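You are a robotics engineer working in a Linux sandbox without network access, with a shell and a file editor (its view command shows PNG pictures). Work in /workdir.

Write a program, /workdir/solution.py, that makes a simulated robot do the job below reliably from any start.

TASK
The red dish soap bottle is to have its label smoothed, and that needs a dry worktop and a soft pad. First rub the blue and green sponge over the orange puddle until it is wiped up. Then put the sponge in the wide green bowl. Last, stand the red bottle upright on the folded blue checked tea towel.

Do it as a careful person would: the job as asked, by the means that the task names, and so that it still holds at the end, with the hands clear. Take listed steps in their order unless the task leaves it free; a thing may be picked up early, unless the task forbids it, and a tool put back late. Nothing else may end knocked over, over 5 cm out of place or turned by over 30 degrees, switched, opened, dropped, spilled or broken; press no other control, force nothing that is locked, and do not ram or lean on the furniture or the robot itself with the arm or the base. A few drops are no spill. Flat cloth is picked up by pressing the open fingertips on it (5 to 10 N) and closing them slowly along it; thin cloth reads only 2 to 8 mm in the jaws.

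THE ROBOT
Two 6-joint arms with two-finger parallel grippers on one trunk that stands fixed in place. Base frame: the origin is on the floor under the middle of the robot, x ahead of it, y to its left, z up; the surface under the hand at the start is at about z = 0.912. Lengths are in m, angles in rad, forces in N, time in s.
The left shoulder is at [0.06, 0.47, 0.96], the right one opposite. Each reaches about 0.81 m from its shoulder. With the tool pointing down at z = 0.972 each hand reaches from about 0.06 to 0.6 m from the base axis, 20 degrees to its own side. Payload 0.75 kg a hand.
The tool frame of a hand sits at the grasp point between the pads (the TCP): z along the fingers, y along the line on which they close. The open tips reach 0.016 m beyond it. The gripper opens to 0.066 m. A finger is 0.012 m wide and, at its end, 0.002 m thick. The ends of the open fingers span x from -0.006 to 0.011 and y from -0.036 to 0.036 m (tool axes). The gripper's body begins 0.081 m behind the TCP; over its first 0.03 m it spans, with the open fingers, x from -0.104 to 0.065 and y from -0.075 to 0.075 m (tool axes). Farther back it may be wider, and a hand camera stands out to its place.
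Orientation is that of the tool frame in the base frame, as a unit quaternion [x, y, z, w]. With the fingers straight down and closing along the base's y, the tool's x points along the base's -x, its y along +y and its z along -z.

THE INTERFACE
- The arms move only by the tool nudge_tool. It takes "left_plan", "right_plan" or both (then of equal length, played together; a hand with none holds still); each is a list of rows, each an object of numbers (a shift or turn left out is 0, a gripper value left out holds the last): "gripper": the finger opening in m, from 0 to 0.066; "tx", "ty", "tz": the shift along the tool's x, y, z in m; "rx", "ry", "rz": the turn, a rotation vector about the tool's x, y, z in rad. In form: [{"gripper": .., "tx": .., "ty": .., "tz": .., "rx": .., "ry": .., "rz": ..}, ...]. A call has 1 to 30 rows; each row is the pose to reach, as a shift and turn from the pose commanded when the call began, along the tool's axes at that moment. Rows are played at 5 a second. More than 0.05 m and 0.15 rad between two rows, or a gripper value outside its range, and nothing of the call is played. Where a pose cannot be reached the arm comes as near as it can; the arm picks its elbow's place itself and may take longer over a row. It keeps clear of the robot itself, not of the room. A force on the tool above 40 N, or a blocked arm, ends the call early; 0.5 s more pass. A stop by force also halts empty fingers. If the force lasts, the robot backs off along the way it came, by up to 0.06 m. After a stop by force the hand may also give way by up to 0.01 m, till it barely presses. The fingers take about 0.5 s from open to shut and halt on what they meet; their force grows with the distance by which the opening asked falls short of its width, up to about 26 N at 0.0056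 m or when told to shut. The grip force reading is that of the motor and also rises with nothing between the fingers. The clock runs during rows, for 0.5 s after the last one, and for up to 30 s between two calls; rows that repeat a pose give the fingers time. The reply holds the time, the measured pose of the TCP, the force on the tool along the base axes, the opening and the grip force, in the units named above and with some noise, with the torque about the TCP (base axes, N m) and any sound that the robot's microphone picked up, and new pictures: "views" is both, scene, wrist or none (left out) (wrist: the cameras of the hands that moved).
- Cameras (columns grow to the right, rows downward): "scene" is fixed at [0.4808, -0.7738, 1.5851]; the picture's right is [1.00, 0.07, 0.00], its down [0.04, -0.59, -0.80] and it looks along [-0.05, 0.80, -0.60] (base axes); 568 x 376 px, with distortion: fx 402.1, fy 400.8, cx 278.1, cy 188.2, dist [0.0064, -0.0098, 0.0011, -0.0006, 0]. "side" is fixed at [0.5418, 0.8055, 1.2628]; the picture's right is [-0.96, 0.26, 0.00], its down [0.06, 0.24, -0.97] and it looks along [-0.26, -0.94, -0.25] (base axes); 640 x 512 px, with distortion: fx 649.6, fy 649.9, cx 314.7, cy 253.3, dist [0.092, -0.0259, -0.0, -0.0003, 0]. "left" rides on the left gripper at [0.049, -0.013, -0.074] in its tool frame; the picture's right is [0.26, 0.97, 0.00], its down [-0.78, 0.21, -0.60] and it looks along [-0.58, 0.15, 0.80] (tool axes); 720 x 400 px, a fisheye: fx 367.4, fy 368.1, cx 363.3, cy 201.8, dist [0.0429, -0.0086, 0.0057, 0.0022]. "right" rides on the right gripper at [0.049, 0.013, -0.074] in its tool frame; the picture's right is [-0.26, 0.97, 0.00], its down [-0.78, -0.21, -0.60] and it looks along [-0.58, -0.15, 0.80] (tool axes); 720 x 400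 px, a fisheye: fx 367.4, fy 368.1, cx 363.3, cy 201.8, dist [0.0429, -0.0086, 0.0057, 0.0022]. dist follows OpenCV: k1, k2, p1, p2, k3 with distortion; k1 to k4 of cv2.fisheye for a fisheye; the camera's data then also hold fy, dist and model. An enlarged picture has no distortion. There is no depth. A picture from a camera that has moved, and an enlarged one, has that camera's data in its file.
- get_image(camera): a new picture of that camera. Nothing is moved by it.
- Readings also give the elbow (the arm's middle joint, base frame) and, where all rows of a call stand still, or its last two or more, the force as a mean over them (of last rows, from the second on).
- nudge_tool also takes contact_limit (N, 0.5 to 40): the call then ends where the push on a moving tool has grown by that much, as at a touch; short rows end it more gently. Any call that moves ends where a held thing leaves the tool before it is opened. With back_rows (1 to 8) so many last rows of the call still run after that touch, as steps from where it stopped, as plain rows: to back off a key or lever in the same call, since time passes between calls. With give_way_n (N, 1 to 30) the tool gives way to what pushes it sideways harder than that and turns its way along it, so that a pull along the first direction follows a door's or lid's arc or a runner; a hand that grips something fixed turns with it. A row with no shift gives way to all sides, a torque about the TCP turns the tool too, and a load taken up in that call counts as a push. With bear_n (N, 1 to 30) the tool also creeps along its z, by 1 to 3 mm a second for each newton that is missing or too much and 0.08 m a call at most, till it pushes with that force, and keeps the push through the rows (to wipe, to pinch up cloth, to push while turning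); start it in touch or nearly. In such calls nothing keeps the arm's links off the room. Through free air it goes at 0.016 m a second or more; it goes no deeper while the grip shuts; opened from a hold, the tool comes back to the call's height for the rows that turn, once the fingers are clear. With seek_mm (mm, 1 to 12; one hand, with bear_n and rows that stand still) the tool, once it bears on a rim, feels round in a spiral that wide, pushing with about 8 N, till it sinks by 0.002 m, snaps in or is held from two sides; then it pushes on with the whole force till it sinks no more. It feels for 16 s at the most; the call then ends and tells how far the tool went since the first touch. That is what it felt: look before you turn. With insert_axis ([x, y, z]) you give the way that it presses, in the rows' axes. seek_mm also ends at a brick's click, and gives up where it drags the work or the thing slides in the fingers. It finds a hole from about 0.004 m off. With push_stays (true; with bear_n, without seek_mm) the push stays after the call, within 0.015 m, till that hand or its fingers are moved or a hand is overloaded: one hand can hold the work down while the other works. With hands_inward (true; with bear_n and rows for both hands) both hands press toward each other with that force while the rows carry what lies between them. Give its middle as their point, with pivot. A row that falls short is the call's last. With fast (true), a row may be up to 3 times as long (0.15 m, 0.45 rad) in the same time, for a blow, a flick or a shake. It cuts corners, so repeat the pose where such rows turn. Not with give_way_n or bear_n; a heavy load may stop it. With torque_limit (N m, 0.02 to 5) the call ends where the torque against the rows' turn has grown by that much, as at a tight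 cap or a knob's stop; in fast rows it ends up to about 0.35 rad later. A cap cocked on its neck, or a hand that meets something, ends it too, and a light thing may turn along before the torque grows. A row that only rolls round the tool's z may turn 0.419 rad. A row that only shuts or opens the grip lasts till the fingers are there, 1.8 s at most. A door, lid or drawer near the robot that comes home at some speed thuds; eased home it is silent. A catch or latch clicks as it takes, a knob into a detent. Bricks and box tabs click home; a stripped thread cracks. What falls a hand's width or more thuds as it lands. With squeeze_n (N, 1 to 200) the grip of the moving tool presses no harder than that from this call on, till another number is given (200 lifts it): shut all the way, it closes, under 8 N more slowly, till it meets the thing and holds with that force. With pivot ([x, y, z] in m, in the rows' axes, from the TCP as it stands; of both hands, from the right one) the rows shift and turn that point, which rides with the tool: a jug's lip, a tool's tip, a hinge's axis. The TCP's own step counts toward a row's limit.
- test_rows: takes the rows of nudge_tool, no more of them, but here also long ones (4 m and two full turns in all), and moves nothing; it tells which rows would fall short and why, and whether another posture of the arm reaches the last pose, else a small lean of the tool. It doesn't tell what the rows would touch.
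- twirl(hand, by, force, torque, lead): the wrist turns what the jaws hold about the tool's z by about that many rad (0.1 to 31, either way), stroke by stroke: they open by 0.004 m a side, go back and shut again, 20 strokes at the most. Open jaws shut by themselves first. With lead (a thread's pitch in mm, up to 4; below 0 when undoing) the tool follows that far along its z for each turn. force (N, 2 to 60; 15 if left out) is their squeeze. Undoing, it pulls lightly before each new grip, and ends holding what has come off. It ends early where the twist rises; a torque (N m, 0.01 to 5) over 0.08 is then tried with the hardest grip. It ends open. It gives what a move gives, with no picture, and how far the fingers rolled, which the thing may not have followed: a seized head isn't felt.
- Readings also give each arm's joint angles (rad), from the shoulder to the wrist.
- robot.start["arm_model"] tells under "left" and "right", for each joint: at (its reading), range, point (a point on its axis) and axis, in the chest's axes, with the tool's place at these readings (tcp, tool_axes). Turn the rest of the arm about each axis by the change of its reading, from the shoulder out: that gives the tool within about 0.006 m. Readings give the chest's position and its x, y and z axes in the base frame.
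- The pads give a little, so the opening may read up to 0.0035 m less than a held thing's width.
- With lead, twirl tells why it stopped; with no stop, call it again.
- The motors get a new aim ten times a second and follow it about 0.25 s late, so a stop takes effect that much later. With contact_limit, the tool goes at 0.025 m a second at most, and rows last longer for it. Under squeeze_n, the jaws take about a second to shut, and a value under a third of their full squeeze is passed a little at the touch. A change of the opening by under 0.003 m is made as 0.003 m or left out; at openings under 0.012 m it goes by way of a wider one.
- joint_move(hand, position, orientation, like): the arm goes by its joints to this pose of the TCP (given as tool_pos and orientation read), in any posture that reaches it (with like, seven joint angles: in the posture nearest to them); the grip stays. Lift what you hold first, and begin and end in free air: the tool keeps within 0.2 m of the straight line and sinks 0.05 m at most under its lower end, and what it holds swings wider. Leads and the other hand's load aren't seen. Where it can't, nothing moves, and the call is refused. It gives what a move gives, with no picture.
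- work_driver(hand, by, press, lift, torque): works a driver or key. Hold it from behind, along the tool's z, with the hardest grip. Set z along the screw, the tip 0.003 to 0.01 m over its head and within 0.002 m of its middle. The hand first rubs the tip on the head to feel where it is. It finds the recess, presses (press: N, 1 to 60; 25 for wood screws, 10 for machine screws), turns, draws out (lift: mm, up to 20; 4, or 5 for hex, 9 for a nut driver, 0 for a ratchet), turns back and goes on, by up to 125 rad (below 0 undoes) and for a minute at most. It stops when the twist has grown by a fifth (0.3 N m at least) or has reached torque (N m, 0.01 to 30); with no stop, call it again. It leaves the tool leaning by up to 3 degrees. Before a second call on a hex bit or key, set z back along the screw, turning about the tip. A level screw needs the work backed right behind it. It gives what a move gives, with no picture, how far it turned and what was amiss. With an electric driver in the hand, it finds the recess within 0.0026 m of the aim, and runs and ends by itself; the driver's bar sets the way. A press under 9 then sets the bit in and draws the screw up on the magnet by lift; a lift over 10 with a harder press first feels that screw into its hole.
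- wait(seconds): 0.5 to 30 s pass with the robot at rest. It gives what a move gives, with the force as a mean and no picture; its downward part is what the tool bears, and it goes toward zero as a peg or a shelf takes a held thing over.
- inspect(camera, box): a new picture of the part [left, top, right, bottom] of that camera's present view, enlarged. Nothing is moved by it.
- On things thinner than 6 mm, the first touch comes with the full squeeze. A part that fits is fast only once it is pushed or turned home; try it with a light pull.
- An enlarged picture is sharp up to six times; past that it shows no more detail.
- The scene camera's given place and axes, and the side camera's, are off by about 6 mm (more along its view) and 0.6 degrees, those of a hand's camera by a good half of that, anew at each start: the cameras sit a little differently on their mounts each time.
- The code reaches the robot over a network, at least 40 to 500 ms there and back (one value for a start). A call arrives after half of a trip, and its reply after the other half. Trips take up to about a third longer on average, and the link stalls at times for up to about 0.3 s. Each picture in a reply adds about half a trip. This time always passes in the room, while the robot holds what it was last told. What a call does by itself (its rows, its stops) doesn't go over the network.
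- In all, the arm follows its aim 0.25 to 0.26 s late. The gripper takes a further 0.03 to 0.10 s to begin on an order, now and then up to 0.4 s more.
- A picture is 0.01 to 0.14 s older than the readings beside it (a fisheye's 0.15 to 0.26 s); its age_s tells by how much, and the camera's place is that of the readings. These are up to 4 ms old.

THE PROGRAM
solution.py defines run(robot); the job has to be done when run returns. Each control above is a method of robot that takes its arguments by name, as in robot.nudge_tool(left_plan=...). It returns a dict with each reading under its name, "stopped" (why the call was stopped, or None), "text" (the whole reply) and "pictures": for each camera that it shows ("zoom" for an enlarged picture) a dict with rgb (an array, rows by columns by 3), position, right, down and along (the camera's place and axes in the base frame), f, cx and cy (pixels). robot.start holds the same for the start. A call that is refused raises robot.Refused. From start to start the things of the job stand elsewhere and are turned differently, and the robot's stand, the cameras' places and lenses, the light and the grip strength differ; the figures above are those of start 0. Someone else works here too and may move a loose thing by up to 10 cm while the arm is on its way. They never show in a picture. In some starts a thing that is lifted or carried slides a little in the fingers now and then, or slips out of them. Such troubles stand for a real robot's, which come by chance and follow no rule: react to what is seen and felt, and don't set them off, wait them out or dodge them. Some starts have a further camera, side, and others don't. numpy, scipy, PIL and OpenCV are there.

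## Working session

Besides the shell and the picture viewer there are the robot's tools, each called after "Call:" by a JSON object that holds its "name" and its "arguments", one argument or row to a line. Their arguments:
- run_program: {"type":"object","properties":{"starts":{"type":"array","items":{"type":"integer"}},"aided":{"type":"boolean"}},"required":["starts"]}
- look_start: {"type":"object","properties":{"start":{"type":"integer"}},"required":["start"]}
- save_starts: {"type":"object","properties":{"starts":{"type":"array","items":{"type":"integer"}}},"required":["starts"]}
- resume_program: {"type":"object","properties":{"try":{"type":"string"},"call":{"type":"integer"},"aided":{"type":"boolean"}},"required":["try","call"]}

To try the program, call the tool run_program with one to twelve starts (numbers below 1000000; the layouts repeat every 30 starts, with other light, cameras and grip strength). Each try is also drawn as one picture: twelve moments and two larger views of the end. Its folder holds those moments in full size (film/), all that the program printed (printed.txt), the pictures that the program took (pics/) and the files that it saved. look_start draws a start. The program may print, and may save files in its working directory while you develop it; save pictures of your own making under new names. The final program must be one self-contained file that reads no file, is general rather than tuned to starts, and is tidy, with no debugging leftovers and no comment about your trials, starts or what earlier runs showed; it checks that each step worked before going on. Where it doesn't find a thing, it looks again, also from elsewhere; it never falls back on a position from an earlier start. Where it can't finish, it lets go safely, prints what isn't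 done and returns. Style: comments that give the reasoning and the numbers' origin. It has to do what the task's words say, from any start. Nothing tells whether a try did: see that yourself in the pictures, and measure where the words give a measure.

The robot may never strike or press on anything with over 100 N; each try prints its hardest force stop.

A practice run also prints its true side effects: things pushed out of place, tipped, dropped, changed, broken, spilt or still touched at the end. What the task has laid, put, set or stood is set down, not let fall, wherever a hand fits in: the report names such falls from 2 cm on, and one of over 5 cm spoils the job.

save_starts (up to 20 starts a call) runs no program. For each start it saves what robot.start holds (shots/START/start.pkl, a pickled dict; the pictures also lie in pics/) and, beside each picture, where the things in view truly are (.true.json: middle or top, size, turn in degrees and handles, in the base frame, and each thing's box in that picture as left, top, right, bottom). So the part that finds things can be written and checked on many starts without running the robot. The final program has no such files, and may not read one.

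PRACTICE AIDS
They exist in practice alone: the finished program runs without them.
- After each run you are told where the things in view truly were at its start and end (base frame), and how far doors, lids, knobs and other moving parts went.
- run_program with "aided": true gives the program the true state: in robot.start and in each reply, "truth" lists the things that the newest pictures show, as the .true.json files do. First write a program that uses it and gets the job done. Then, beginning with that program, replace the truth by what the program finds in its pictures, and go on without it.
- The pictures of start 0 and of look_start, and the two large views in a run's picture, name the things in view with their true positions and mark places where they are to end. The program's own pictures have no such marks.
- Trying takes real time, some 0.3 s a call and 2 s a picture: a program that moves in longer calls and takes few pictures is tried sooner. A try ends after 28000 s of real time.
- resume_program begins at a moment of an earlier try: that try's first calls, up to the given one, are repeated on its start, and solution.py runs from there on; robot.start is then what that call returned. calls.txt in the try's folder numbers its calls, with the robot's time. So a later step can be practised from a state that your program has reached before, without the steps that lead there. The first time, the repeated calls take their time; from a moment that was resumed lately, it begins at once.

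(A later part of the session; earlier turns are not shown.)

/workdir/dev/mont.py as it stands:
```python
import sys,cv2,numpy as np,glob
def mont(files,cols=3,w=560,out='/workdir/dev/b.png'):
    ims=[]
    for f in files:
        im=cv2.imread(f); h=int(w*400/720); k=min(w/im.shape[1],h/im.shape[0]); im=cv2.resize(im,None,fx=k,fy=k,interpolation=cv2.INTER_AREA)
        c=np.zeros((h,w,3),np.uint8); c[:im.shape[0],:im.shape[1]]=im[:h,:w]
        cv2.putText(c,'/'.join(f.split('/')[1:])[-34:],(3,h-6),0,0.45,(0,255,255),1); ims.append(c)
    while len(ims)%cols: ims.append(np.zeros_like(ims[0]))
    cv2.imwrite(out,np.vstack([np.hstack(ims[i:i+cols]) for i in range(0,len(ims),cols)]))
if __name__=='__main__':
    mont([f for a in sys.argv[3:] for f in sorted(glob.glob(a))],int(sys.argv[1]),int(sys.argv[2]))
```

View /workdir/dev/b.png

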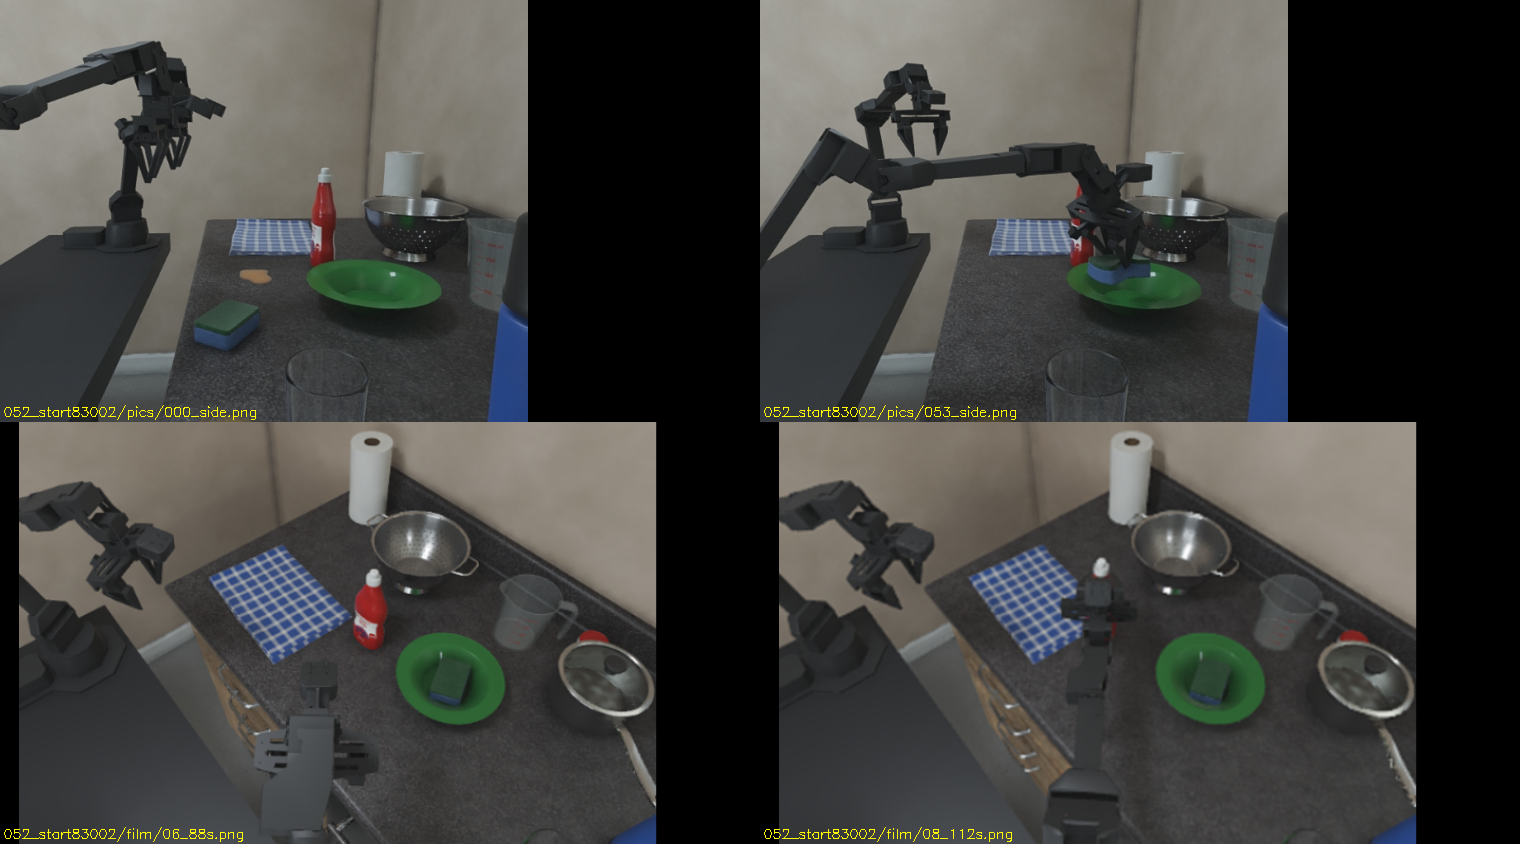

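```bash
cd /workdir && cmp solution.py dev/final_v3.py && echo same && wc -l solution.py && ls runs | tail -3
```

```text
same
1535 solution.py
052_start81020
052_start82011
052_start83002
```

Call:
{"name": "run_program", "arguments": {
  "starts": [184013,285024,386005,487016,588027,689009,790026,891010,992013,193038,294021,395014]
}}

```text
start 184013: the program ran to its end; ended at 152 s after 110 calls; force stops 0; side effects: none; picture: runs/053_start184013/film.png
truly, at the start (base frame, m): block sponge middle [0.287, -0.251, 0.928]; pasta bowl middle [0.55, -0.25, 0.934], turned -90.0 degrees; dish soap squeeze bottle middle [0.49, -0.045, 1.024], turned -127.0 degrees; tea towel middle [0.418, 0.2, 0.915], its own corners [[0.293, 0.042, 0.913], [0.298, 0.043, 0.915], [0.297, 0.05, 0.916], [0.297, 0.055, 0.918]], 26% lying open; tumbler middle [0.39, -0.59, 0.958], turned -90.0 degrees
truly, at the end (base frame, m): block sponge middle [0.559, -0.247, 0.94]; pasta bowl middle [0.55, -0.25, 0.934], turned -90.0 degrees; dish soap squeeze bottle middle [0.429, 0.2, 1.028], turned -113.0 degrees; tea towel middle [0.418, 0.2, 0.915], its own corners [[0.293, 0.042, 0.913], [0.298, 0.043, 0.915], [0.297, 0.05, 0.916], [0.297, 0.055, 0.918]], 26% lying open; tumbler middle [0.39, -0.59, 0.958], turned -90.0 degrees
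truly, parts that move: top left unit drawer slides from 0 (shut) to 600 (open) mm: 0 at the start, 0 to 0 on the way, 0 at the end; dishwasher power button slides from 0 (shut) to 2 (open) mm: -0 at the start, -0 to -0 on the way, -0 at the end; dishwasher program dial turns from 0 (shut) to 240 (open) degrees: 0 at the start, 0 to 0 on the way, 0 at the end; second left unit drawer slides from 0 (shut) to 600 (open) mm: 0 at the start, 0 to 0 on the way, 0 at the end; dial turns from 0 (shut) to 355 (open) degrees: 0 at the start, 0 to 0 on the way, 0 at the end
Done: the puddle is wiped up, the sponge is in the bowl, and the bottle stands on the towel.

start 285024: the program ran to its end; ended at 149 s after 109 calls; force stops 0; side effects: none; picture: runs/053_start285024/film.png
truly, at the start (base frame, m): block sponge middle [0.385, -0.275, 0.928]; pasta bowl middle [0.6, -0.2, 0.934], turned -90.0 degrees; dish soap squeeze bottle middle [0.556, 0.031, 1.024], turned 92.0 degrees; tea towel middle [0.468, 0.25, 0.915], its own corners [[0.343, 0.092, 0.913], [0.348, 0.093, 0.915], [0.347, 0.1, 0.916], [0.347, 0.105, 0.918]], 26% lying open; tumbler middle [0.44, -0.54, 0.958], turned -90.0 degrees
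truly, at the end (base frame, m): block sponge middle [0.605, -0.194, 0.939]; pasta bowl middle [0.6, -0.2, 0.934], turned -90.0 degrees; dish soap squeeze bottle middle [0.468, 0.24, 1.028], turned 105.0 degrees; tea towel middle [0.468, 0.25, 0.915], its own corners [[0.343, 0.092, 0.913], [0.348, 0.093, 0.915], [0.347, 0.1, 0.916], [0.347, 0.105, 0.918]], 26% lying open; dishwasher program dial middle [0.285, -0.395, 0.795], turned to 0.0 degrees (shut 0.0, open 240.0); tumbler middle [0.44, -0.54, 0.958], turned -90.0 degrees
truly, parts that move: top left unit drawer slides from 0 (shut) to 600 (open) mm: 0 at the start, 0 to 0 on the way, 0 at the end; second left unit drawer slides from 0 (shut) to 600 (open) mm: 0 at the start, 0 to 0 on the way, 0 at the end; dial turns from 0 (shut) to 355 (open) degrees: 0 at the start, 0 to 0 on the way, 0 at the end; dishwasher program dial turns from 0 (shut) to 240 (open) degrees: 0 at the start, 0 to 0 on the way, 0 at the end
Done: the puddle is wiped up, the sponge is in the bowl, and the bottle stands on the towel.

start 386005: the program ran to its end; ended at 297 s after 253 calls; force stops 0; side effects: none; picture: runs/053_start386005/film.png
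truly, at the start (base frame, m): block sponge middle [0.305, -0.231, 0.928]; pasta bowl middle [0.6, -0.2, 0.934], turned -90.0 degrees; dish soap squeeze bottle middle [0.58, -0.024, 1.024], turned 134.0 degrees; tea towel middle [0.468, 0.25, 0.915], its own corners [[0.343, 0.092, 0.913], [0.348, 0.093, 0.915], [0.347, 0.1, 0.916], [0.347, 0.105, 0.918]], 26% lying open; tumbler middle [0.44, -0.54, 0.958], turned -90.0 degrees
truly, at the end (base frame, m): block sponge middle [0.599, -0.21, 0.939]; pasta bowl middle [0.6, -0.2, 0.934], turned -90.0 degrees; dish soap squeeze bottle middle [0.469, 0.244, 1.027], turned 167.0 degrees; tea towel middle [0.468, 0.25, 0.915], its own corners [[0.343, 0.091, 0.913], [0.348, 0.093, 0.915], [0.347, 0.099, 0.916], [0.348, 0.104, 0.918]], 26% lying open; dishwasher program dial middle [0.285, -0.395, 0.795], turned to 0.0 degrees (shut 0.0, open 240.0); tumbler middle [0.44, -0.54, 0.958], turned -90.0 degrees
truly, parts that move: top left unit drawer slides from 0 (shut) to 600 (open) mm: 0 at the start, 0 to 0 on the way, 0 at the end; dishwasher power button slides from 0 (shut) to 2 (open) mm: -0 at the start, -0 to -0 on the way, -0 at the end; dishwasher program dial turns from 0 (shut) to 240 (open) degrees: 0 at the start, 0 to 0 on the way, 0 at the end; second left unit drawer slides from 0 (shut) to 600 (open) mm: 0 at the start, 0 to 0 on the way, 0 at the end; dial turns from 0 (shut) to 355 (open) degrees: 0 at the start, 0 to 0 on the way, 0 at the end
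Setback: the bottle has slid in the fingers.
Setback: the bottle has slid in the fingers.
Done: the puddle is wiped up, the sponge is in the bowl, and the bottle stands on the towel.

start 487016: the program ran to its end; ended at 158 s after 106 calls; force stops 0; side effects: none; picture: runs/053_start487016/film.png
truly, at the start (base frame, m): block sponge middle [0.346, -0.314, 0.928]; pasta bowl middle [0.55, -0.2, 0.934], turned -90.0 degrees; dish soap squeeze bottle middle [0.472, 0.013, 1.024], turned 107.0 degrees; tea towel middle [0.418, 0.25, 0.915], its own corners [[0.293, 0.092, 0.913], [0.298, 0.093, 0.915], [0.297, 0.1, 0.916], [0.297, 0.105, 0.918]], 26% lying open; tumbler middle [0.39, -0.54, 0.958], turned -90.0 degrees
truly, at the end (base frame, m): block sponge middle [0.551, -0.203, 0.936]; pasta bowl middle [0.55, -0.2, 0.934], turned -90.0 degrees; dish soap squeeze bottle middle [0.417, 0.236, 1.027], turned 130.0 degrees; tea towel middle [0.418, 0.25, 0.915], its own corners [[0.293, 0.092, 0.913], [0.298, 0.093, 0.915], [0.297, 0.1, 0.916], [0.297, 0.105, 0.918]], 26% lying open; dishwasher program dial middle [0.235, -0.395, 0.795], turned to 0.0 degrees (shut 0.0, open 240.0); tumbler middle [0.39, -0.54, 0.958], turned -90.0 degrees
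truly, parts that move: top left unit drawer slides from 0 (shut) to 600 (open) mm: 0 at the start, 0 to 0 on the way, 0 at the end; second left unit drawer slides from 0 (shut) to 600 (open) mm: 0 at the start, 0 to 0 on the way, 0 at the end; dial turns from 0 (shut) to 355 (open) degrees: 0 at the start, 0 to 0 on the way, 0 at the end; dishwasher program dial turns from 0 (shut) to 240 (open) degrees: 0 at the start, 0 to 0 on the way, 0 at the end
Done: the puddle is wiped up, the sponge is in the bowl, and the bottle stands on the towel.

start 588027: the program ran to its end; ended at 141 s after 109 calls; force stops 0; side effects: none; picture: runs/053_start588027/film.png
truly, at the start (base frame, m): block sponge middle [0.355, -0.308, 0.928]; pasta bowl middle [0.6, -0.2, 0.934], turned -90.0 degrees; dish soap squeeze bottle middle [0.519, 0.007, 1.024], turned -171.0 degrees; tea towel middle [0.468, 0.25, 0.915], its own corners [[0.343, 0.092, 0.913], [0.348, 0.093, 0.915], [0.347, 0.1, 0.916], [0.347, 0.105, 0.918]], 26% lying open; dishwasher program dial middle [0.285, -0.395, 0.795], turned to 0.0 degrees (shut 0.0, open 240.0)
truly, at the end (base frame, m): block sponge middle [0.598, -0.185, 0.941]; pasta bowl middle [0.6, -0.2, 0.934], turned -90.0 degrees; dish soap squeeze bottle middle [0.481, 0.258, 1.028], turned -152.0 degrees; tea towel middle [0.468, 0.25, 0.915], its own corners [[0.343, 0.092, 0.913], [0.348, 0.093, 0.915], [0.347, 0.1, 0.916], [0.347, 0.105, 0.918]], 26% lying open; dishwasher program dial middle [0.285, -0.395, 0.795], turned to 0.0 degrees (shut 0.0, open 240.0); tumbler middle [0.44, -0.54, 0.958], turned -90.0 degrees
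truly, parts that move: dishwasher program dial turns from 0 (shut) to 240 (open) degrees: 0 at the start, 0 to 0 on the way, 0 at the end; top left unit drawer slides from 0 (shut) to 600 (open) mm: 0 at the start, 0 to 0 on the way, 0 at the end; second left unit drawer slides from 0 (shut) to 600 (open) mm: 0 at the start, 0 to 0 on the way, 0 at the end; dial turns from 0 (shut) to 355 (open) degrees: 0 at the start, 0 to 0 on the way, 0 at the end
Done: the puddle is wiped up, the sponge is in the bowl, and the bottle stands on the towel.

start 689009: the program ran to its end; ended at 192 s after 142 calls; force stops 0; side effects: none; picture: runs/053_start689009/film.png
truly, at the start (base frame, m): block sponge middle [0.413, -0.264, 0.928]; pasta bowl middle [0.6, -0.25, 0.934], turned -90.0 degrees; dish soap squeeze bottle middle [0.585, -0.072, 1.024], turned -21.0 degrees; tea towel middle [0.468, 0.2, 0.915], its own corners [[0.343, 0.042, 0.913], [0.348, 0.043, 0.915], [0.347, 0.05, 0.916], [0.347, 0.055, 0.918]], 26% lying open; dishwasher program dial middle [0.285, -0.445, 0.795], turned to 0.0 degrees (shut 0.0, open 240.0)
truly, at the end (base frame, m): block sponge middle [0.603, -0.253, 0.937]; pasta bowl middle [0.6, -0.25, 0.934], turned -90.0 degrees; dish soap squeeze bottle middle [0.487, 0.202, 1.027], turned -4.0 degrees; tea towel middle [0.468, 0.2, 0.915], its own corners [[0.343, 0.042, 0.913], [0.348, 0.043, 0.915], [0.347, 0.05, 0.916], [0.348, 0.055, 0.918]], 26% lying open; dishwasher program dial middle [0.285, -0.445, 0.795], turned to 0.0 degrees (shut 0.0, open 240.0); tumbler middle [0.44, -0.59, 0.958], turned -90.0 degrees
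truly, parts that move: dishwasher program dial turns from 0 (shut) to 240 (open) degrees: 0 at the start, 0 to 0 on the way, 0 at the end; top left unit drawer slides from 0 (shut) to 600 (open) mm: 0 at the start, 0 to 0 on the way, 0 at the end; second left unit drawer slides from 0 (shut) to 600 (open) mm: 0 at the start, 0 to 0 on the way, 0 at the end; dial turns from 0 (shut) to 355 (open) degrees: 0 at the start, 0 to 0 on the way, 0 at the end
Done: the puddle is wiped up, the sponge is in the bowl, and the bottle stands on the towel.

start 790026: the program ran to its end; ended at 236 s after 173 calls; force stops 0; side effects: none; picture: runs/053_start790026/film.png
truly, at the start (base frame, m): block sponge middle [0.488, -0.197, 0.928]; pasta bowl middle [0.65, -0.2, 0.934], turned -90.0 degrees; dish soap squeeze bottle middle [0.638, 0.029, 1.024], turned 169.0 degrees; tea towel middle [0.518, 0.25, 0.915], its own corners [[0.393, 0.092, 0.913], [0.398, 0.093, 0.915], [0.397, 0.1, 0.916], [0.397, 0.105, 0.918]], 26% lying open; dishwasher program dial middle [0.335, -0.395, 0.795], turned to 0.0 degrees (shut 0.0, open 240.0); tumbler middle [0.49, -0.54, 0.958], turned -90.0 degrees
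truly, at the end (base frame, m): block sponge middle [0.66, -0.198, 0.94]; pasta bowl middle [0.651, -0.203, 0.934], turned -95.0 degrees; dish soap squeeze bottle middle [0.532, 0.257, 1.027], turned -176.0 degrees; tea towel middle [0.518, 0.25, 0.915], its own corners [[0.393, 0.092, 0.913], [0.398, 0.093, 0.915], [0.397, 0.1, 0.916], [0.398, 0.105, 0.918]], 26% lying open; dishwasher program dial middle [0.335, -0.395, 0.795], turned to 0.0 degrees (shut 0.0, open 240.0); tumbler middle [0.49, -0.54, 0.958], turned -90.0 degrees
truly, parts that move: dishwasher program dial turns from 0 (shut) to 240 (open) degrees: 0 at the start, 0 to 0 on the way, 0 at the end; top left unit drawer slides from 0 (shut) to 600 (open) mm: 0 at the start, 0 to 0 on the way, 0 at the end; second left unit drawer slides from 0 (shut) to 600 (open) mm: 0 at the start, 0 to 0 on the way, 0 at the end; dial turns from 0 (shut) to 355 (open) degrees: 0 at the start, 0 to 0 on the way, 0 at the end
Done: the puddle is wiped up, the sponge is in the bowl, and the bottle stands on the towel.

start 891010: the program ran to its end; ended at 192 s after 133 calls; force stops 0; side effects: none; picture: runs/053_start891010/film.png
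truly, at the start (base frame, m): block sponge middle [0.377, -0.235, 0.928]; pasta bowl middle [0.65, -0.2, 0.934], turned -90.0 degrees; dish soap squeeze bottle middle [0.601, 0.043, 1.024], turned -174.0 degrees; tea towel middle [0.518, 0.25, 0.915], its own corners [[0.393, 0.092, 0.913], [0.398, 0.093, 0.915], [0.397, 0.1, 0.916], [0.397, 0.105, 0.918]], 26% lying open; dishwasher power button middle [0.344, -0.335, 0.789], slid to -0.0 (shut 0.0, open 0.002)
truly, at the end (base frame, m): block sponge middle [0.656, -0.2, 0.938]; pasta bowl middle [0.65, -0.2, 0.934], turned -90.0 degrees; dish soap squeeze bottle middle [0.534, 0.26, 1.027], turned -146.0 degrees; tea towel middle [0.518, 0.25, 0.915], its own corners [[0.393, 0.092, 0.913], [0.398, 0.093, 0.915], [0.397, 0.1, 0.916], [0.397, 0.105, 0.918]], 26% lying open; dishwasher program dial middle [0.335, -0.395, 0.795], turned to 0.0 degrees (shut 0.0, open 240.0); tumbler middle [0.49, -0.54, 0.958], turned -90.0 degrees
truly, parts that move: dishwasher power button slides from 0 (shut) to 2 (open) mm: -0 at the start, -0 to -0 on the way, -0 at the end; dishwasher program dial turns from 0 (shut) to 240 (open) degrees: 0 at the start, 0 to 0 on the way, 0 at the end; top left unit drawer slides from 0 (shut) to 600 (open) mm: 0 at the start, 0 to 0 on the way, 0 at the end; second left unit drawer slides from 0 (shut) to 600 (open) mm: 0 at the start, 0 to 0 on the way, 0 at the end; dial turns from 0 (shut) to 355 (open) degrees: 0 at the start, 0 to 0 on the way, 0 at the end
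Done: the puddle is wiped up, the sponge is in the bowl, and the bottle stands on the towel.

start 992013: the program ran to its end; ended at 190 s after 145 calls; force stops 0; side effects: none; picture: runs/053_start992013/film.png
truly, at the start (base frame, m): block sponge middle [0.467, -0.315, 0.928]; pasta bowl middle [0.65, -0.25, 0.934], turned -90.0 degrees; dish soap squeeze bottle middle [0.63, -0.084, 1.024], turned -2.0 degrees; tea towel middle [0.518, 0.2, 0.915], its own corners [[0.393, 0.042, 0.913], [0.398, 0.043, 0.915], [0.397, 0.05, 0.916], [0.397, 0.055, 0.918]], 26% lying open; dishwasher program dial middle [0.335, -0.445, 0.795], turned to 0.0 degrees (shut 0.0, open 240.0)
truly, at the end (base frame, m): block sponge middle [0.653, -0.246, 0.938]; pasta bowl middle [0.65, -0.25, 0.934], turned -90.0 degrees; dish soap squeeze bottle middle [0.532, 0.2, 1.027], turned 29.0 degrees; tea towel middle [0.518, 0.2, 0.915], its own corners [[0.393, 0.042, 0.913], [0.398, 0.043, 0.915], [0.397, 0.05, 0.916], [0.397, 0.055, 0.918]], 26% lying open; dishwasher program dial middle [0.335, -0.445, 0.795], turned to 0.0 degrees (shut 0.0, open 240.0); tumbler middle [0.49, -0.59, 0.958], turned -90.0 degrees
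truly, parts that move: dishwasher program dial turns from 0 (shut) to 240 (open) degrees: 0 at the start, 0 to 0 on the way, 0 at the end; top left unit drawer slides from 0 (shut) to 600 (open) mm: 0 at the start, 0 to 0 on the way, 0 at the end; second left unit drawer slides from 0 (shut) to 600 (open) mm: 0 at the start, 0 to 0 on the way, 0 at the end; dial turns from 0 (shut) to 355 (open) degrees: 0 at the start, 0 to 0 on the way, 0 at the end
Done: the puddle is wiped up, the sponge is in the bowl, and the bottle stands on the towel.

start 193038: the program ran to its end; ended at 225 s after 176 calls; force stops 0; side effects: none; picture: runs/053_start193038/film.png
truly, at the start (base frame, m): block sponge middle [0.423, -0.119, 0.928]; pasta bowl middle [0.65, -0.15, 0.934], turned -90.0 degrees; dish soap squeeze bottle middle [0.589, 0.045, 1.024], turned 41.0 degrees; tea towel middle [0.518, 0.3, 0.915], its own corners [[0.393, 0.142, 0.913], [0.398, 0.143, 0.915], [0.397, 0.15, 0.916], [0.397, 0.155, 0.918]], 26% lying open; dishwasher program dial middle [0.335, -0.345, 0.795], turned to 0.0 degrees (shut 0.0, open 240.0)
truly, at the end (base frame, m): block sponge middle [0.633, -0.103, 0.948]; pasta bowl middle [0.642, -0.136, 0.934], turned -89.0 degrees; dish soap squeeze bottle middle [0.532, 0.323, 1.027], turned 64.0 degrees; tea towel middle [0.518, 0.3, 0.915], its own corners [[0.393, 0.142, 0.913], [0.398, 0.143, 0.915], [0.397, 0.15, 0.916], [0.397, 0.155, 0.918]], 26% lying open; dishwasher program dial middle [0.335, -0.345, 0.795], turned to 0.0 degrees (shut 0.0, open 240.0); tumbler middle [0.49, -0.49, 0.958], turned -90.0 degrees
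truly, parts that move: dishwasher program dial turns from 0 (shut) to 240 (open) degrees: 0 at the start, 0 to 0 on the way, 0 at the end; top left unit drawer slides from 0 (shut) to 600 (open) mm: 0 at the start, 0 to 0 on the way, 0 at the end; second left unit drawer slides from 0 (shut) to 600 (open) mm: 0 at the start, 0 to 0 on the way, 0 at the end; dial turns from 0 (shut) to 355 (open) degrees: 0 at the start, 0 to 0 on the way, 0 at the end
Done: the puddle is wiped up, the sponge is in the bowl, and the bottle stands on the towel.

start 294021: the program ran to its end; ended at 226 s after 182 calls; force stops 1, the hardest at 40 N; side effects: none; picture: runs/053_start294021/film.png
truly, at the start (base frame, m): block sponge middle [0.433, -0.231, 0.928]; pasta bowl middle [0.65, -0.15, 0.934], turned -90.0 degrees; dish soap squeeze bottle middle [0.629, 0.053, 1.024], turned -40.0 degrees; tea towel middle [0.518, 0.3, 0.915], its own corners [[0.393, 0.142, 0.913], [0.398, 0.143, 0.915], [0.397, 0.15, 0.916], [0.397, 0.155, 0.918]], 26% lying open; dishwasher program dial middle [0.335, -0.345, 0.795], turned to 0.0 degrees (shut 0.0, open 240.0)
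truly, at the end (base frame, m): block sponge middle [0.654, -0.157, 0.938]; pasta bowl middle [0.65, -0.15, 0.934], turned -90.0 degrees; dish soap squeeze bottle middle [0.527, 0.294, 1.027], turned -20.0 degrees; tea towel middle [0.518, 0.3, 0.915], its own corners [[0.393, 0.142, 0.913], [0.398, 0.143, 0.915], [0.397, 0.15, 0.916], [0.397, 0.155, 0.918]], 26% lying open; dishwasher program dial middle [0.335, -0.345, 0.795], turned to 0.0 degrees (shut 0.0, open 240.0); tumbler middle [0.49, -0.49, 0.958], turned -90.0 degrees
truly, parts that move: dishwasher program dial turns from 0 (shut) to 240 (open) degrees: 0 at the start, 0 to 0 on the way, 0 at the end; top left unit drawer slides from 0 (shut) to 600 (open) mm: 0 at the start, 0 to 0 on the way, 0 at the end; second left unit drawer slides from 0 (shut) to 600 (open) mm: 0 at the start, 0 to 0 on the way, 0 at the end; dial turns from 0 (shut) to 355 (open) degrees: 0 at the start, 0 to 0 on the way, 0 at the end
Done: the puddle is wiped up, the sponge is in the bowl, and the bottle stands on the towel.

start 395014: the program ran to its end; ended at 222 s after 149 calls; force stops 0; side effects: none; picture: runs/053_start395014/film.png
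truly, at the start (base frame, m): block sponge middle [0.339, -0.168, 0.928]; pasta bowl middle [0.6, -0.2, 0.934], turned -90.0 degrees; dish soap squeeze bottle middle [0.563, -0.024, 1.024], turned 101.0 degrees; tea towel middle [0.468, 0.25, 0.915], its own corners [[0.343, 0.092, 0.913], [0.348, 0.093, 0.915], [0.347, 0.1, 0.916], [0.347, 0.105, 0.918]], 26% lying open
truly, at the end (base frame, m): block sponge middle [0.597, -0.199, 0.937]; pasta bowl middle [0.6, -0.2, 0.934], turned -90.0 degrees; dish soap squeeze bottle middle [0.475, 0.246, 1.027], turned 136.0 degrees; tea towel middle [0.468, 0.25, 0.915], its own corners [[0.343, 0.092, 0.913], [0.348, 0.093, 0.915], [0.347, 0.1, 0.916], [0.348, 0.104, 0.918]], 26% lying open; dishwasher program dial middle [0.285, -0.395, 0.795], turned to 0.0 degrees (shut 0.0, open 240.0); tumbler middle [0.44, -0.54, 0.958], turned -90.0 degrees
truly, parts that move: dishwasher program dial turns from 0 (shut) to 240 (open) degrees: 0 at the start, 0 to 0 on the way, 0 at the end; top left unit drawer slides from 0 (shut) to 600 (open) mm: 0 at the start, 0 to 0 on the way, 0 at the end; second left unit drawer slides from 0 (shut) to 600 (open) mm: 0 at the start, 0 to 0 on the way, 0 at the end; dial turns from 0 (shut) to 355 (open) degrees: 0 at the start, 0 to 0 on the way, 0 at the end
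Done: the puddle is wiped up, the sponge is in the bowl, and the bottle stands on the towel.
```

```bash
cd /workdir && python3 dev/mont.py 4 480 $(for d in runs/053_*; do ls $d/film/00_* $d/film/11_*; done); ls -d runs/053_*; for s in 193038 294021; do echo == $s; cat runs/053_start$s/printed.txt; ls runs/053_start$s; done
```

```text
runs/053_start184013
runs/053_start193038
runs/053_start285024
runs/053_start294021
runs/053_start386005
runs/053_start395014
runs/053_start487016
runs/053_start588027
runs/053_start689009
runs/053_start790026
runs/053_start891010
runs/053_start992013
== 193038
Done: the puddle is wiped up, the sponge is in the bowl, and the bottle stands on the towel.
calls.txt
film
film.png
pics
printed.txt
solution.py
== 294021
Done: the puddle is wiped up, the sponge is in the bowl, and the bottle stands on the towel.
calls.txt
film
film.png
pics
printed.txt
solution.py
```

View /workdir/dev/b.png

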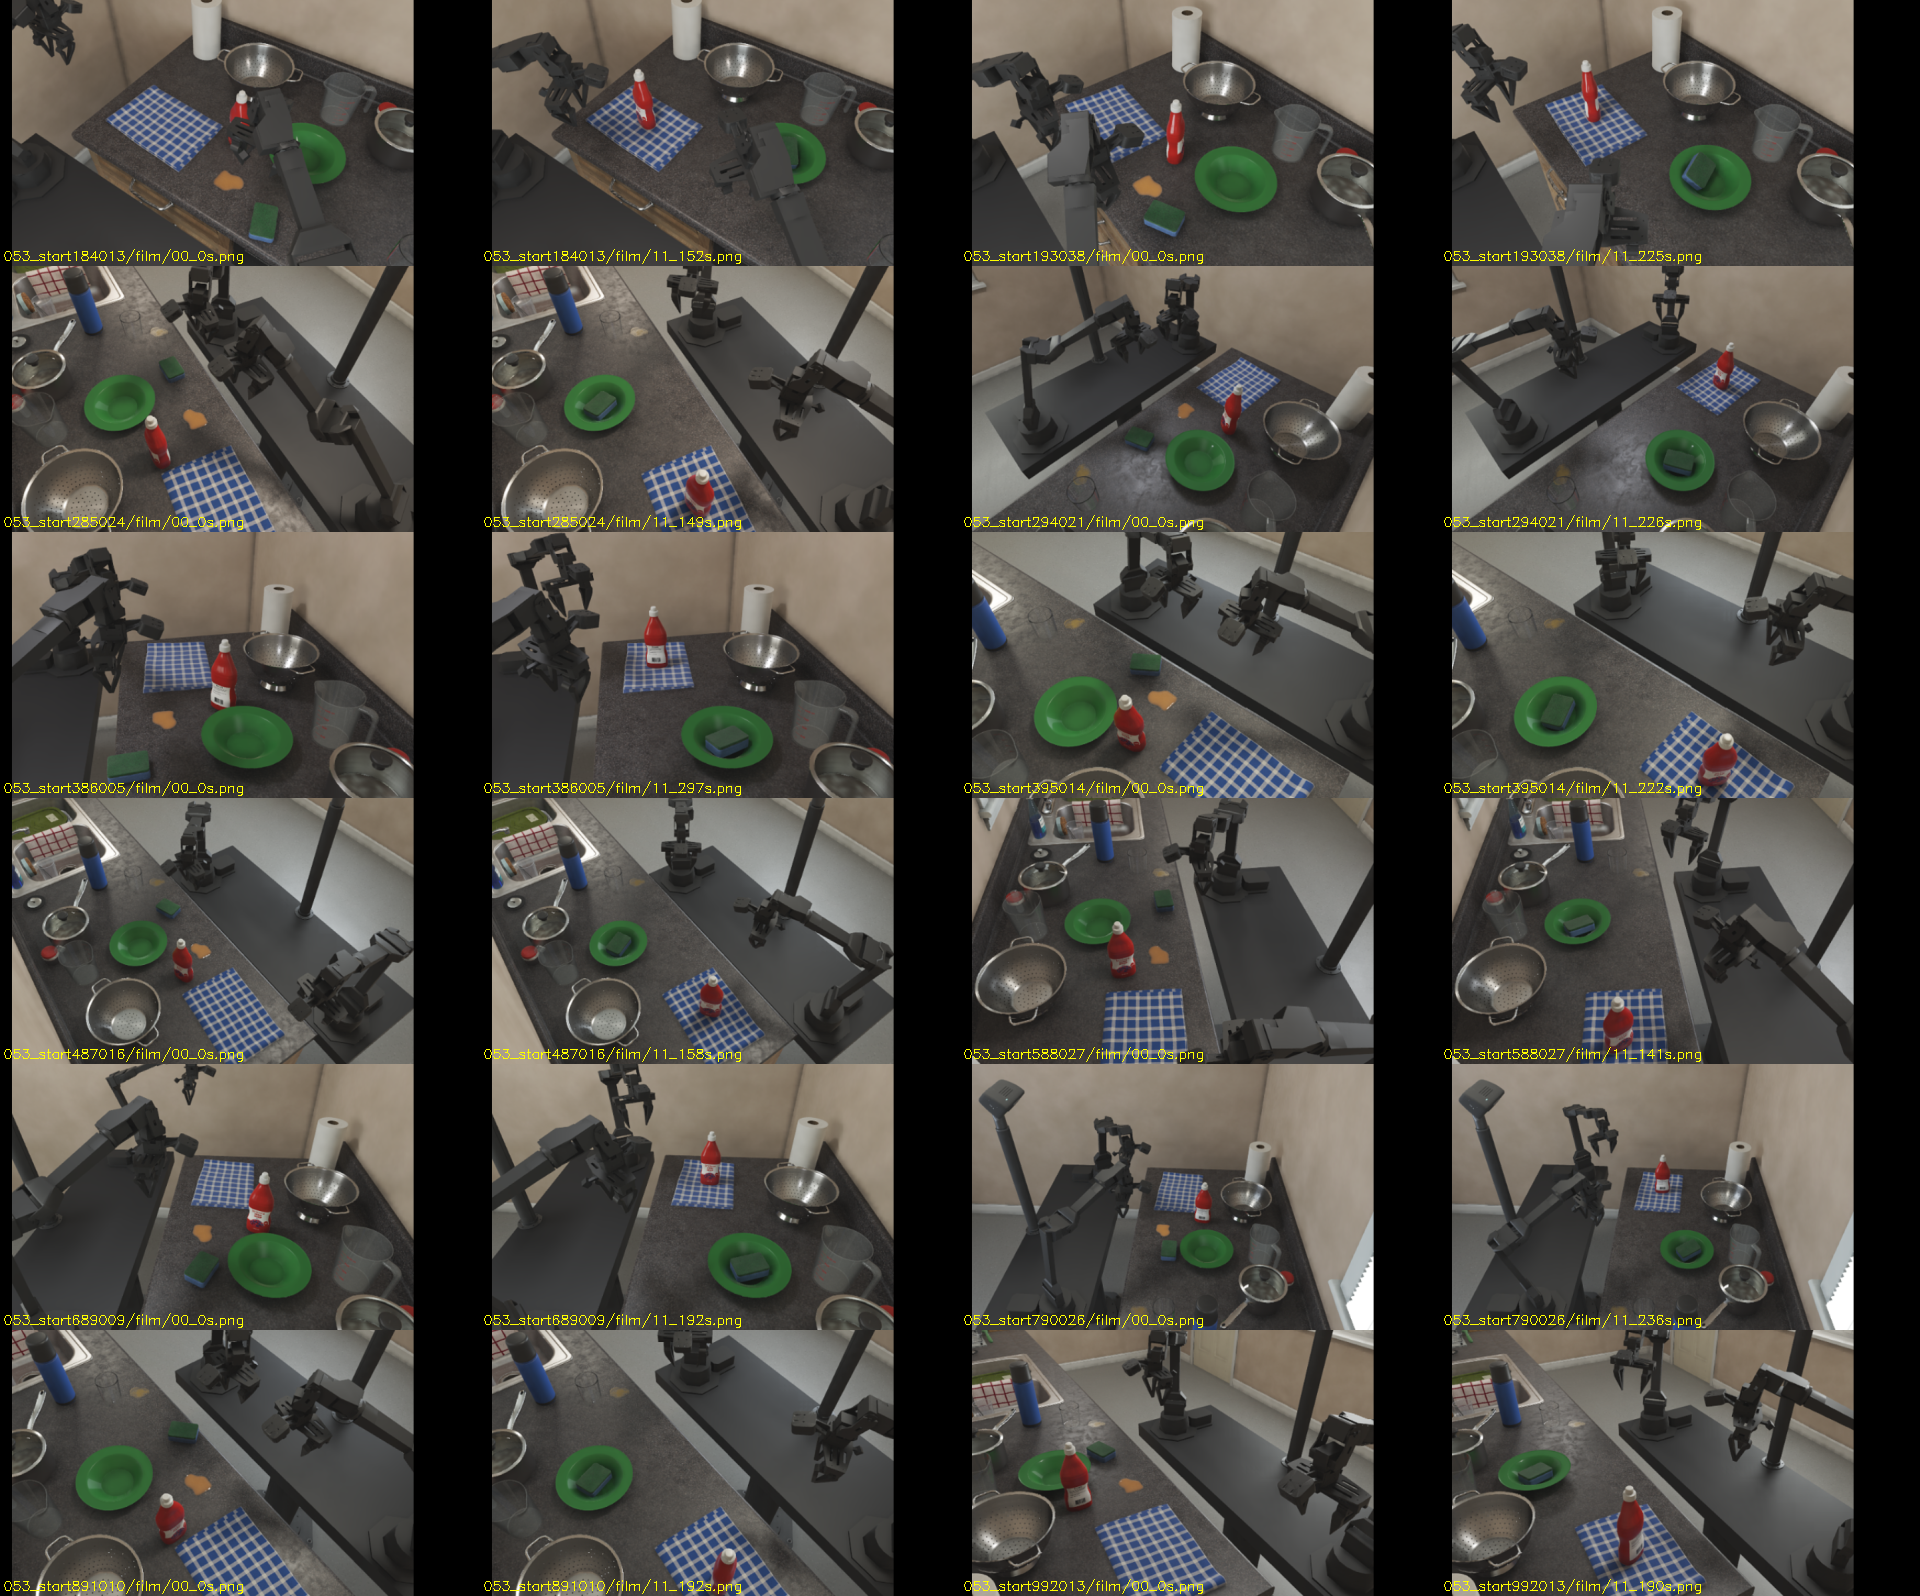

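```bash
cd /workdir && head -5 runs/053_start294021/calls.txt | cut -c1-400; echo ...; grep -n -i -E "force|stop" runs/053_start294021/calls.txt | cut -c1-300 | head -30; echo; ls runs/053_start294021/film runs/053_start193038/film; ls runs/053_start193038/pics | grep png | tr '\n' ' '
```

```text
1 3.7 s nudge_tool
2 6.4 s nudge_tool
3 6.5 s get_image
4 6.7 s get_image
5 6.9 s get_image
...

runs/053_start193038/film:
00_0s.png
01_16s.png
02_34s.png
03_54s.png
04_78s.png
05_89s.png
06_126s.png
07_142s.png
08_170s.png
09_190s.png
10_222s.png
11_225s.png

runs/053_start294021/film:
00_0s.png
01_13s.png
02_32s.png
03_56s.png
04_71s.png
05_91s.png
06_113s.png
07_137s.png
08_171s.png
09_192s.png
10_223s.png
11_226s.png
000_left.png 000_right.png 000_scene.png 000_side.png 004_scene.png 005_scene.png 006_scene.png 007_scene.png 008_side.png 010_right.png 012_right.png 015_scene.png 016_scene.png 017_scene.png 019_right.png 022_right.png 024_right.png 027_right.png 031_scene.png 032_scene.png 050_scene.png 051_side.png 052_left.png 053_scene.png 054_scene.png 058_scene.png 059_side.png 060_left.png 061_scene.png 062_side.png 063_left.png 065_scene.png 067_scene.png 068_side.png 069_left.png 070_scene.png 071_side.png 072_left.png 103_scene.png 104_scene.png 105_scene.png 106_scene.png 107_scene.png 109_right.png 113_right.png 115_right.png 117_right.png 119_right.png 122_right.png 125_right.png 128_right.png 131_right.png 133_right.png 134_scene.png 144_scene.png 145_scene.png 146_scene.png 148_left.png 151_left.png 154_left.png 156_left.png 158_left.png 160_left.png 163_left.png 167_left.png 169_left.png 171_left.png 173_left.png 175_left.png 177_left.png 180_left.png 182_left.png 184_left.png 186_left.png 188_left.png 190_left.png 191_scene.png 200_scene.png 201_scene.png 
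```

```bash
cd /workdir && ls dev dev/src; grep -n "^def \|^class \|    def " solution.py
```

```text
dev:
b.png
b1.png
b2.png
build.sh
dbg_01_b.jpg
dbg_02_b.jpg
dbg_03_b.jpg
dbg_04_b.jpg
dbg_05_b.jpg
errs.py
exp1.py
exp10.py
exp2.py
exp3.py
exp4.py
exp5.py
exp6.py
exp7.py
exp8.py
exp9.py
exp_hold.py
final_v1.py
final_v2.py
final_v3.py
geo.py
hauls.sh
inject.py
kin.py
log.sh
mont.py
moved.py
only_bottle.py
picks.py
probe.py
s0.png
s1.png
s2.png
sheet.py
slipx.py
snap.py
src
src_ctx7a
src_v1
src_v2
src_v3
t1.py
t10.py
t11.py
t12.py
t13.py
t2.py
t20.py
t21.py
t22.py
t23.py
t24.py
t3.py
t4.py
t5.py
t6.py
t7.py
t8.py
t9.py
wedge.py
wedges.py
wrong_0.410.jpg
wrong_0.418.jpg
wrong_0.425.jpg
wrong_0.440.jpg
wrong_0.762.jpg
wrongcap.py

dev/src:
a_geometry.py
b_vision.py
c_arm.py
d_task.py
z_debug.py
46:def turn(axis, angle):
50:def from_vector(rotation_vector):
54:def to_vector(rotation):
58:def unit(v):
62:def level(angle):
66:def bearing(v):
70:def at_height(point, height):
75:def apart(a, b):
80:def box(xs, ys, zs):
84:def oval(z, a, b, squareness=2.0, n=32):
91:def rounded_rectangle(length, width, corner, z):
97:def hull_of(xy):
101:def beyond_hull(hull, xy):
111:class View:
114:    def __init__(self, picture, pose=None):
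146:    def given_pose(picture):
150:    def flat(self, points):
155:    def pixels(self, xy):
171:    def project(self, points):
174:    def read(self, image, uv):
180:    def framed(self, uv):
183:    def open_at(self, xy, distance, margin=0.0):
197:    def sees(self, points):
201:    def covers(self, body, points, margin=0.0):
207:class Plan:
214:    def __init__(self, view, height):
221:    def draw(self, mask):
224:    def within(self, body, margin):
227:    def best_match(self, inside, outside, depth_of, size, rim, yaws):
246:def rectangle_depth(length, width):
250:class Part(NamedTuple):
259:def edge_points(view, part, reach, count=64):
292:def fit_outline(view, parts, guess, spread, reaches):
305:        def misses(scaled):
309:        def residuals(scaled):
324:class Thing:
330:    def __init__(self, place, yaw=0.0, fit=1.0, lean=(0.0, 0.0)):
334:    def put(self, points):
338:class Puddle(Thing):
341:    def __init__(self, points, fit=1.0):
346:def slab(low, high):
350:def ovals(rows):
365:def find_bowl(view):
377:def sponge_parts(view, sponge):
381:def find_sponge(view, bowl, height=0.0):
396:def refine_sponge(view, sponge, shift=0.008, lean=0.06, reaches=(24, 14, 8, 4, 3)):
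406:def find_towel(view):
422:def bottle_score(view, places, yaw):
434:    def red_at(offsets):
444:def matt_redness(view, place):
450:def bottle_parts(view, redness, bottle):
457:def find_bottle(view, heights=(0.0,)):
480:def refine_bottle(view, bottle):
482:    def posed(x, fit=1.0):
491:    def red_at(offsets, heights):
503:def find_puddle(view):
525:def puddle_offset(view, puddle):
543:def tool_axes(heading, tilt):
550:def beam(a, b, radius):
571:def fingers(opening):
575:def hand_points(opening):
583:def camera_offset(view):
613:class Arm:
625:    def __init__(self, robot, side):
634:    def update(self, reply):
642:    def put(self, points):
645:    def camera_pose(self):
648:    def bodies(self):
654:    def joints(self, position, axes):
662:    def shifted(self, position, axes, change):
664:        def links(q):
673:    def by_elbow(self, position, axes):
681:    def reaches(self, position, axes, spare=0.0):
685:    def is_level(self):
688:    def heading_to(self, point):
691:    def polar(self, point):
695:    def through(self, stops, step, spin=0.11):
704:    def follow(self, poses, grip=None, hold=0, **options):
745:    def swing(self, position, axes):
752:    def grip(self, opening, **options):
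763:def cylinder_gap(points, place, radius, height):
769:def bowl_gap(points, bowl):
773:def bottle_gap(points, bottle):
779:def towel_depth(towel, points):
785:def placed(points, poses):
793:class Setback(Exception):
797:class Grasp(NamedTuple):
805:class Job:
840:    def __init__(self, robot):
858:    def view(self, camera, past_bottle=True):
872:    def free_arms(self):
875:    def locate(self, name, finder, sure):
903:    def locate_bowl(self):
906:    def locate_bottle(self):
909:    def locate_towel(self):
913:    def gaps(self, arm, poses, ignore=()):
923:    def drive(self, arm, poses, **options):
939:    def move(self, arm, position, axes=None, step=0.025, within=None):
947:    def travel(self, arm, position, axes, step=0.03, within=None):
969:    def stand_back(self, arm, swing=0.0):
976:    def still_held(self):
982:    def release(self, arm):
998:    def recover(self):
1017:    def attempt(self, step, tries=12):
1029:    def survey(self):
1066:    def sponge_pose(self, sponge, grasp, gap, height, roll):
1077:    def choose_grasp(self, sponge):
1100:    def pick_sponge(self):
1143:    def put_down_sponge(self, floor):
1164:    def wiping_lanes(self, dirt, height):
1202:    def rub(self, dirt, depth):
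1214:    def dirt_left(self, warmth):
1225:        def blurred(values):
1247:    def wipe(self):
1262:    def sponge_in_bowl(self):
1274:    def bowl_pose(self, lift):
1286:    def stow_sponge(self):
1312:    def carry_costs(self, arm, starts, goals):
1329:    def plan_carry(self, arms, start):
1352:    def cap_pose(self, arm, bottle, back):
1361:    def sight_cap(self, arm, bottle, search=False):
1379:    def face_bottle(self, arm):
1385:    def pick_bottle(self, arm):
1415:    def sight_hold(self, arm):
1423:    def held_at(self, arm):
1427:    def clearance(self, arm):
1431:    def haul(self, arm, radius, heading, lift):
1443:    def carry_bottle(self, arm, goal, by_any_hold=False):
1471:    def leave_edge(self, arm):
1482:    def put_down_bottle(self, arm):
1496:    def stand_bottle(self):
1520:def run(robot):
```

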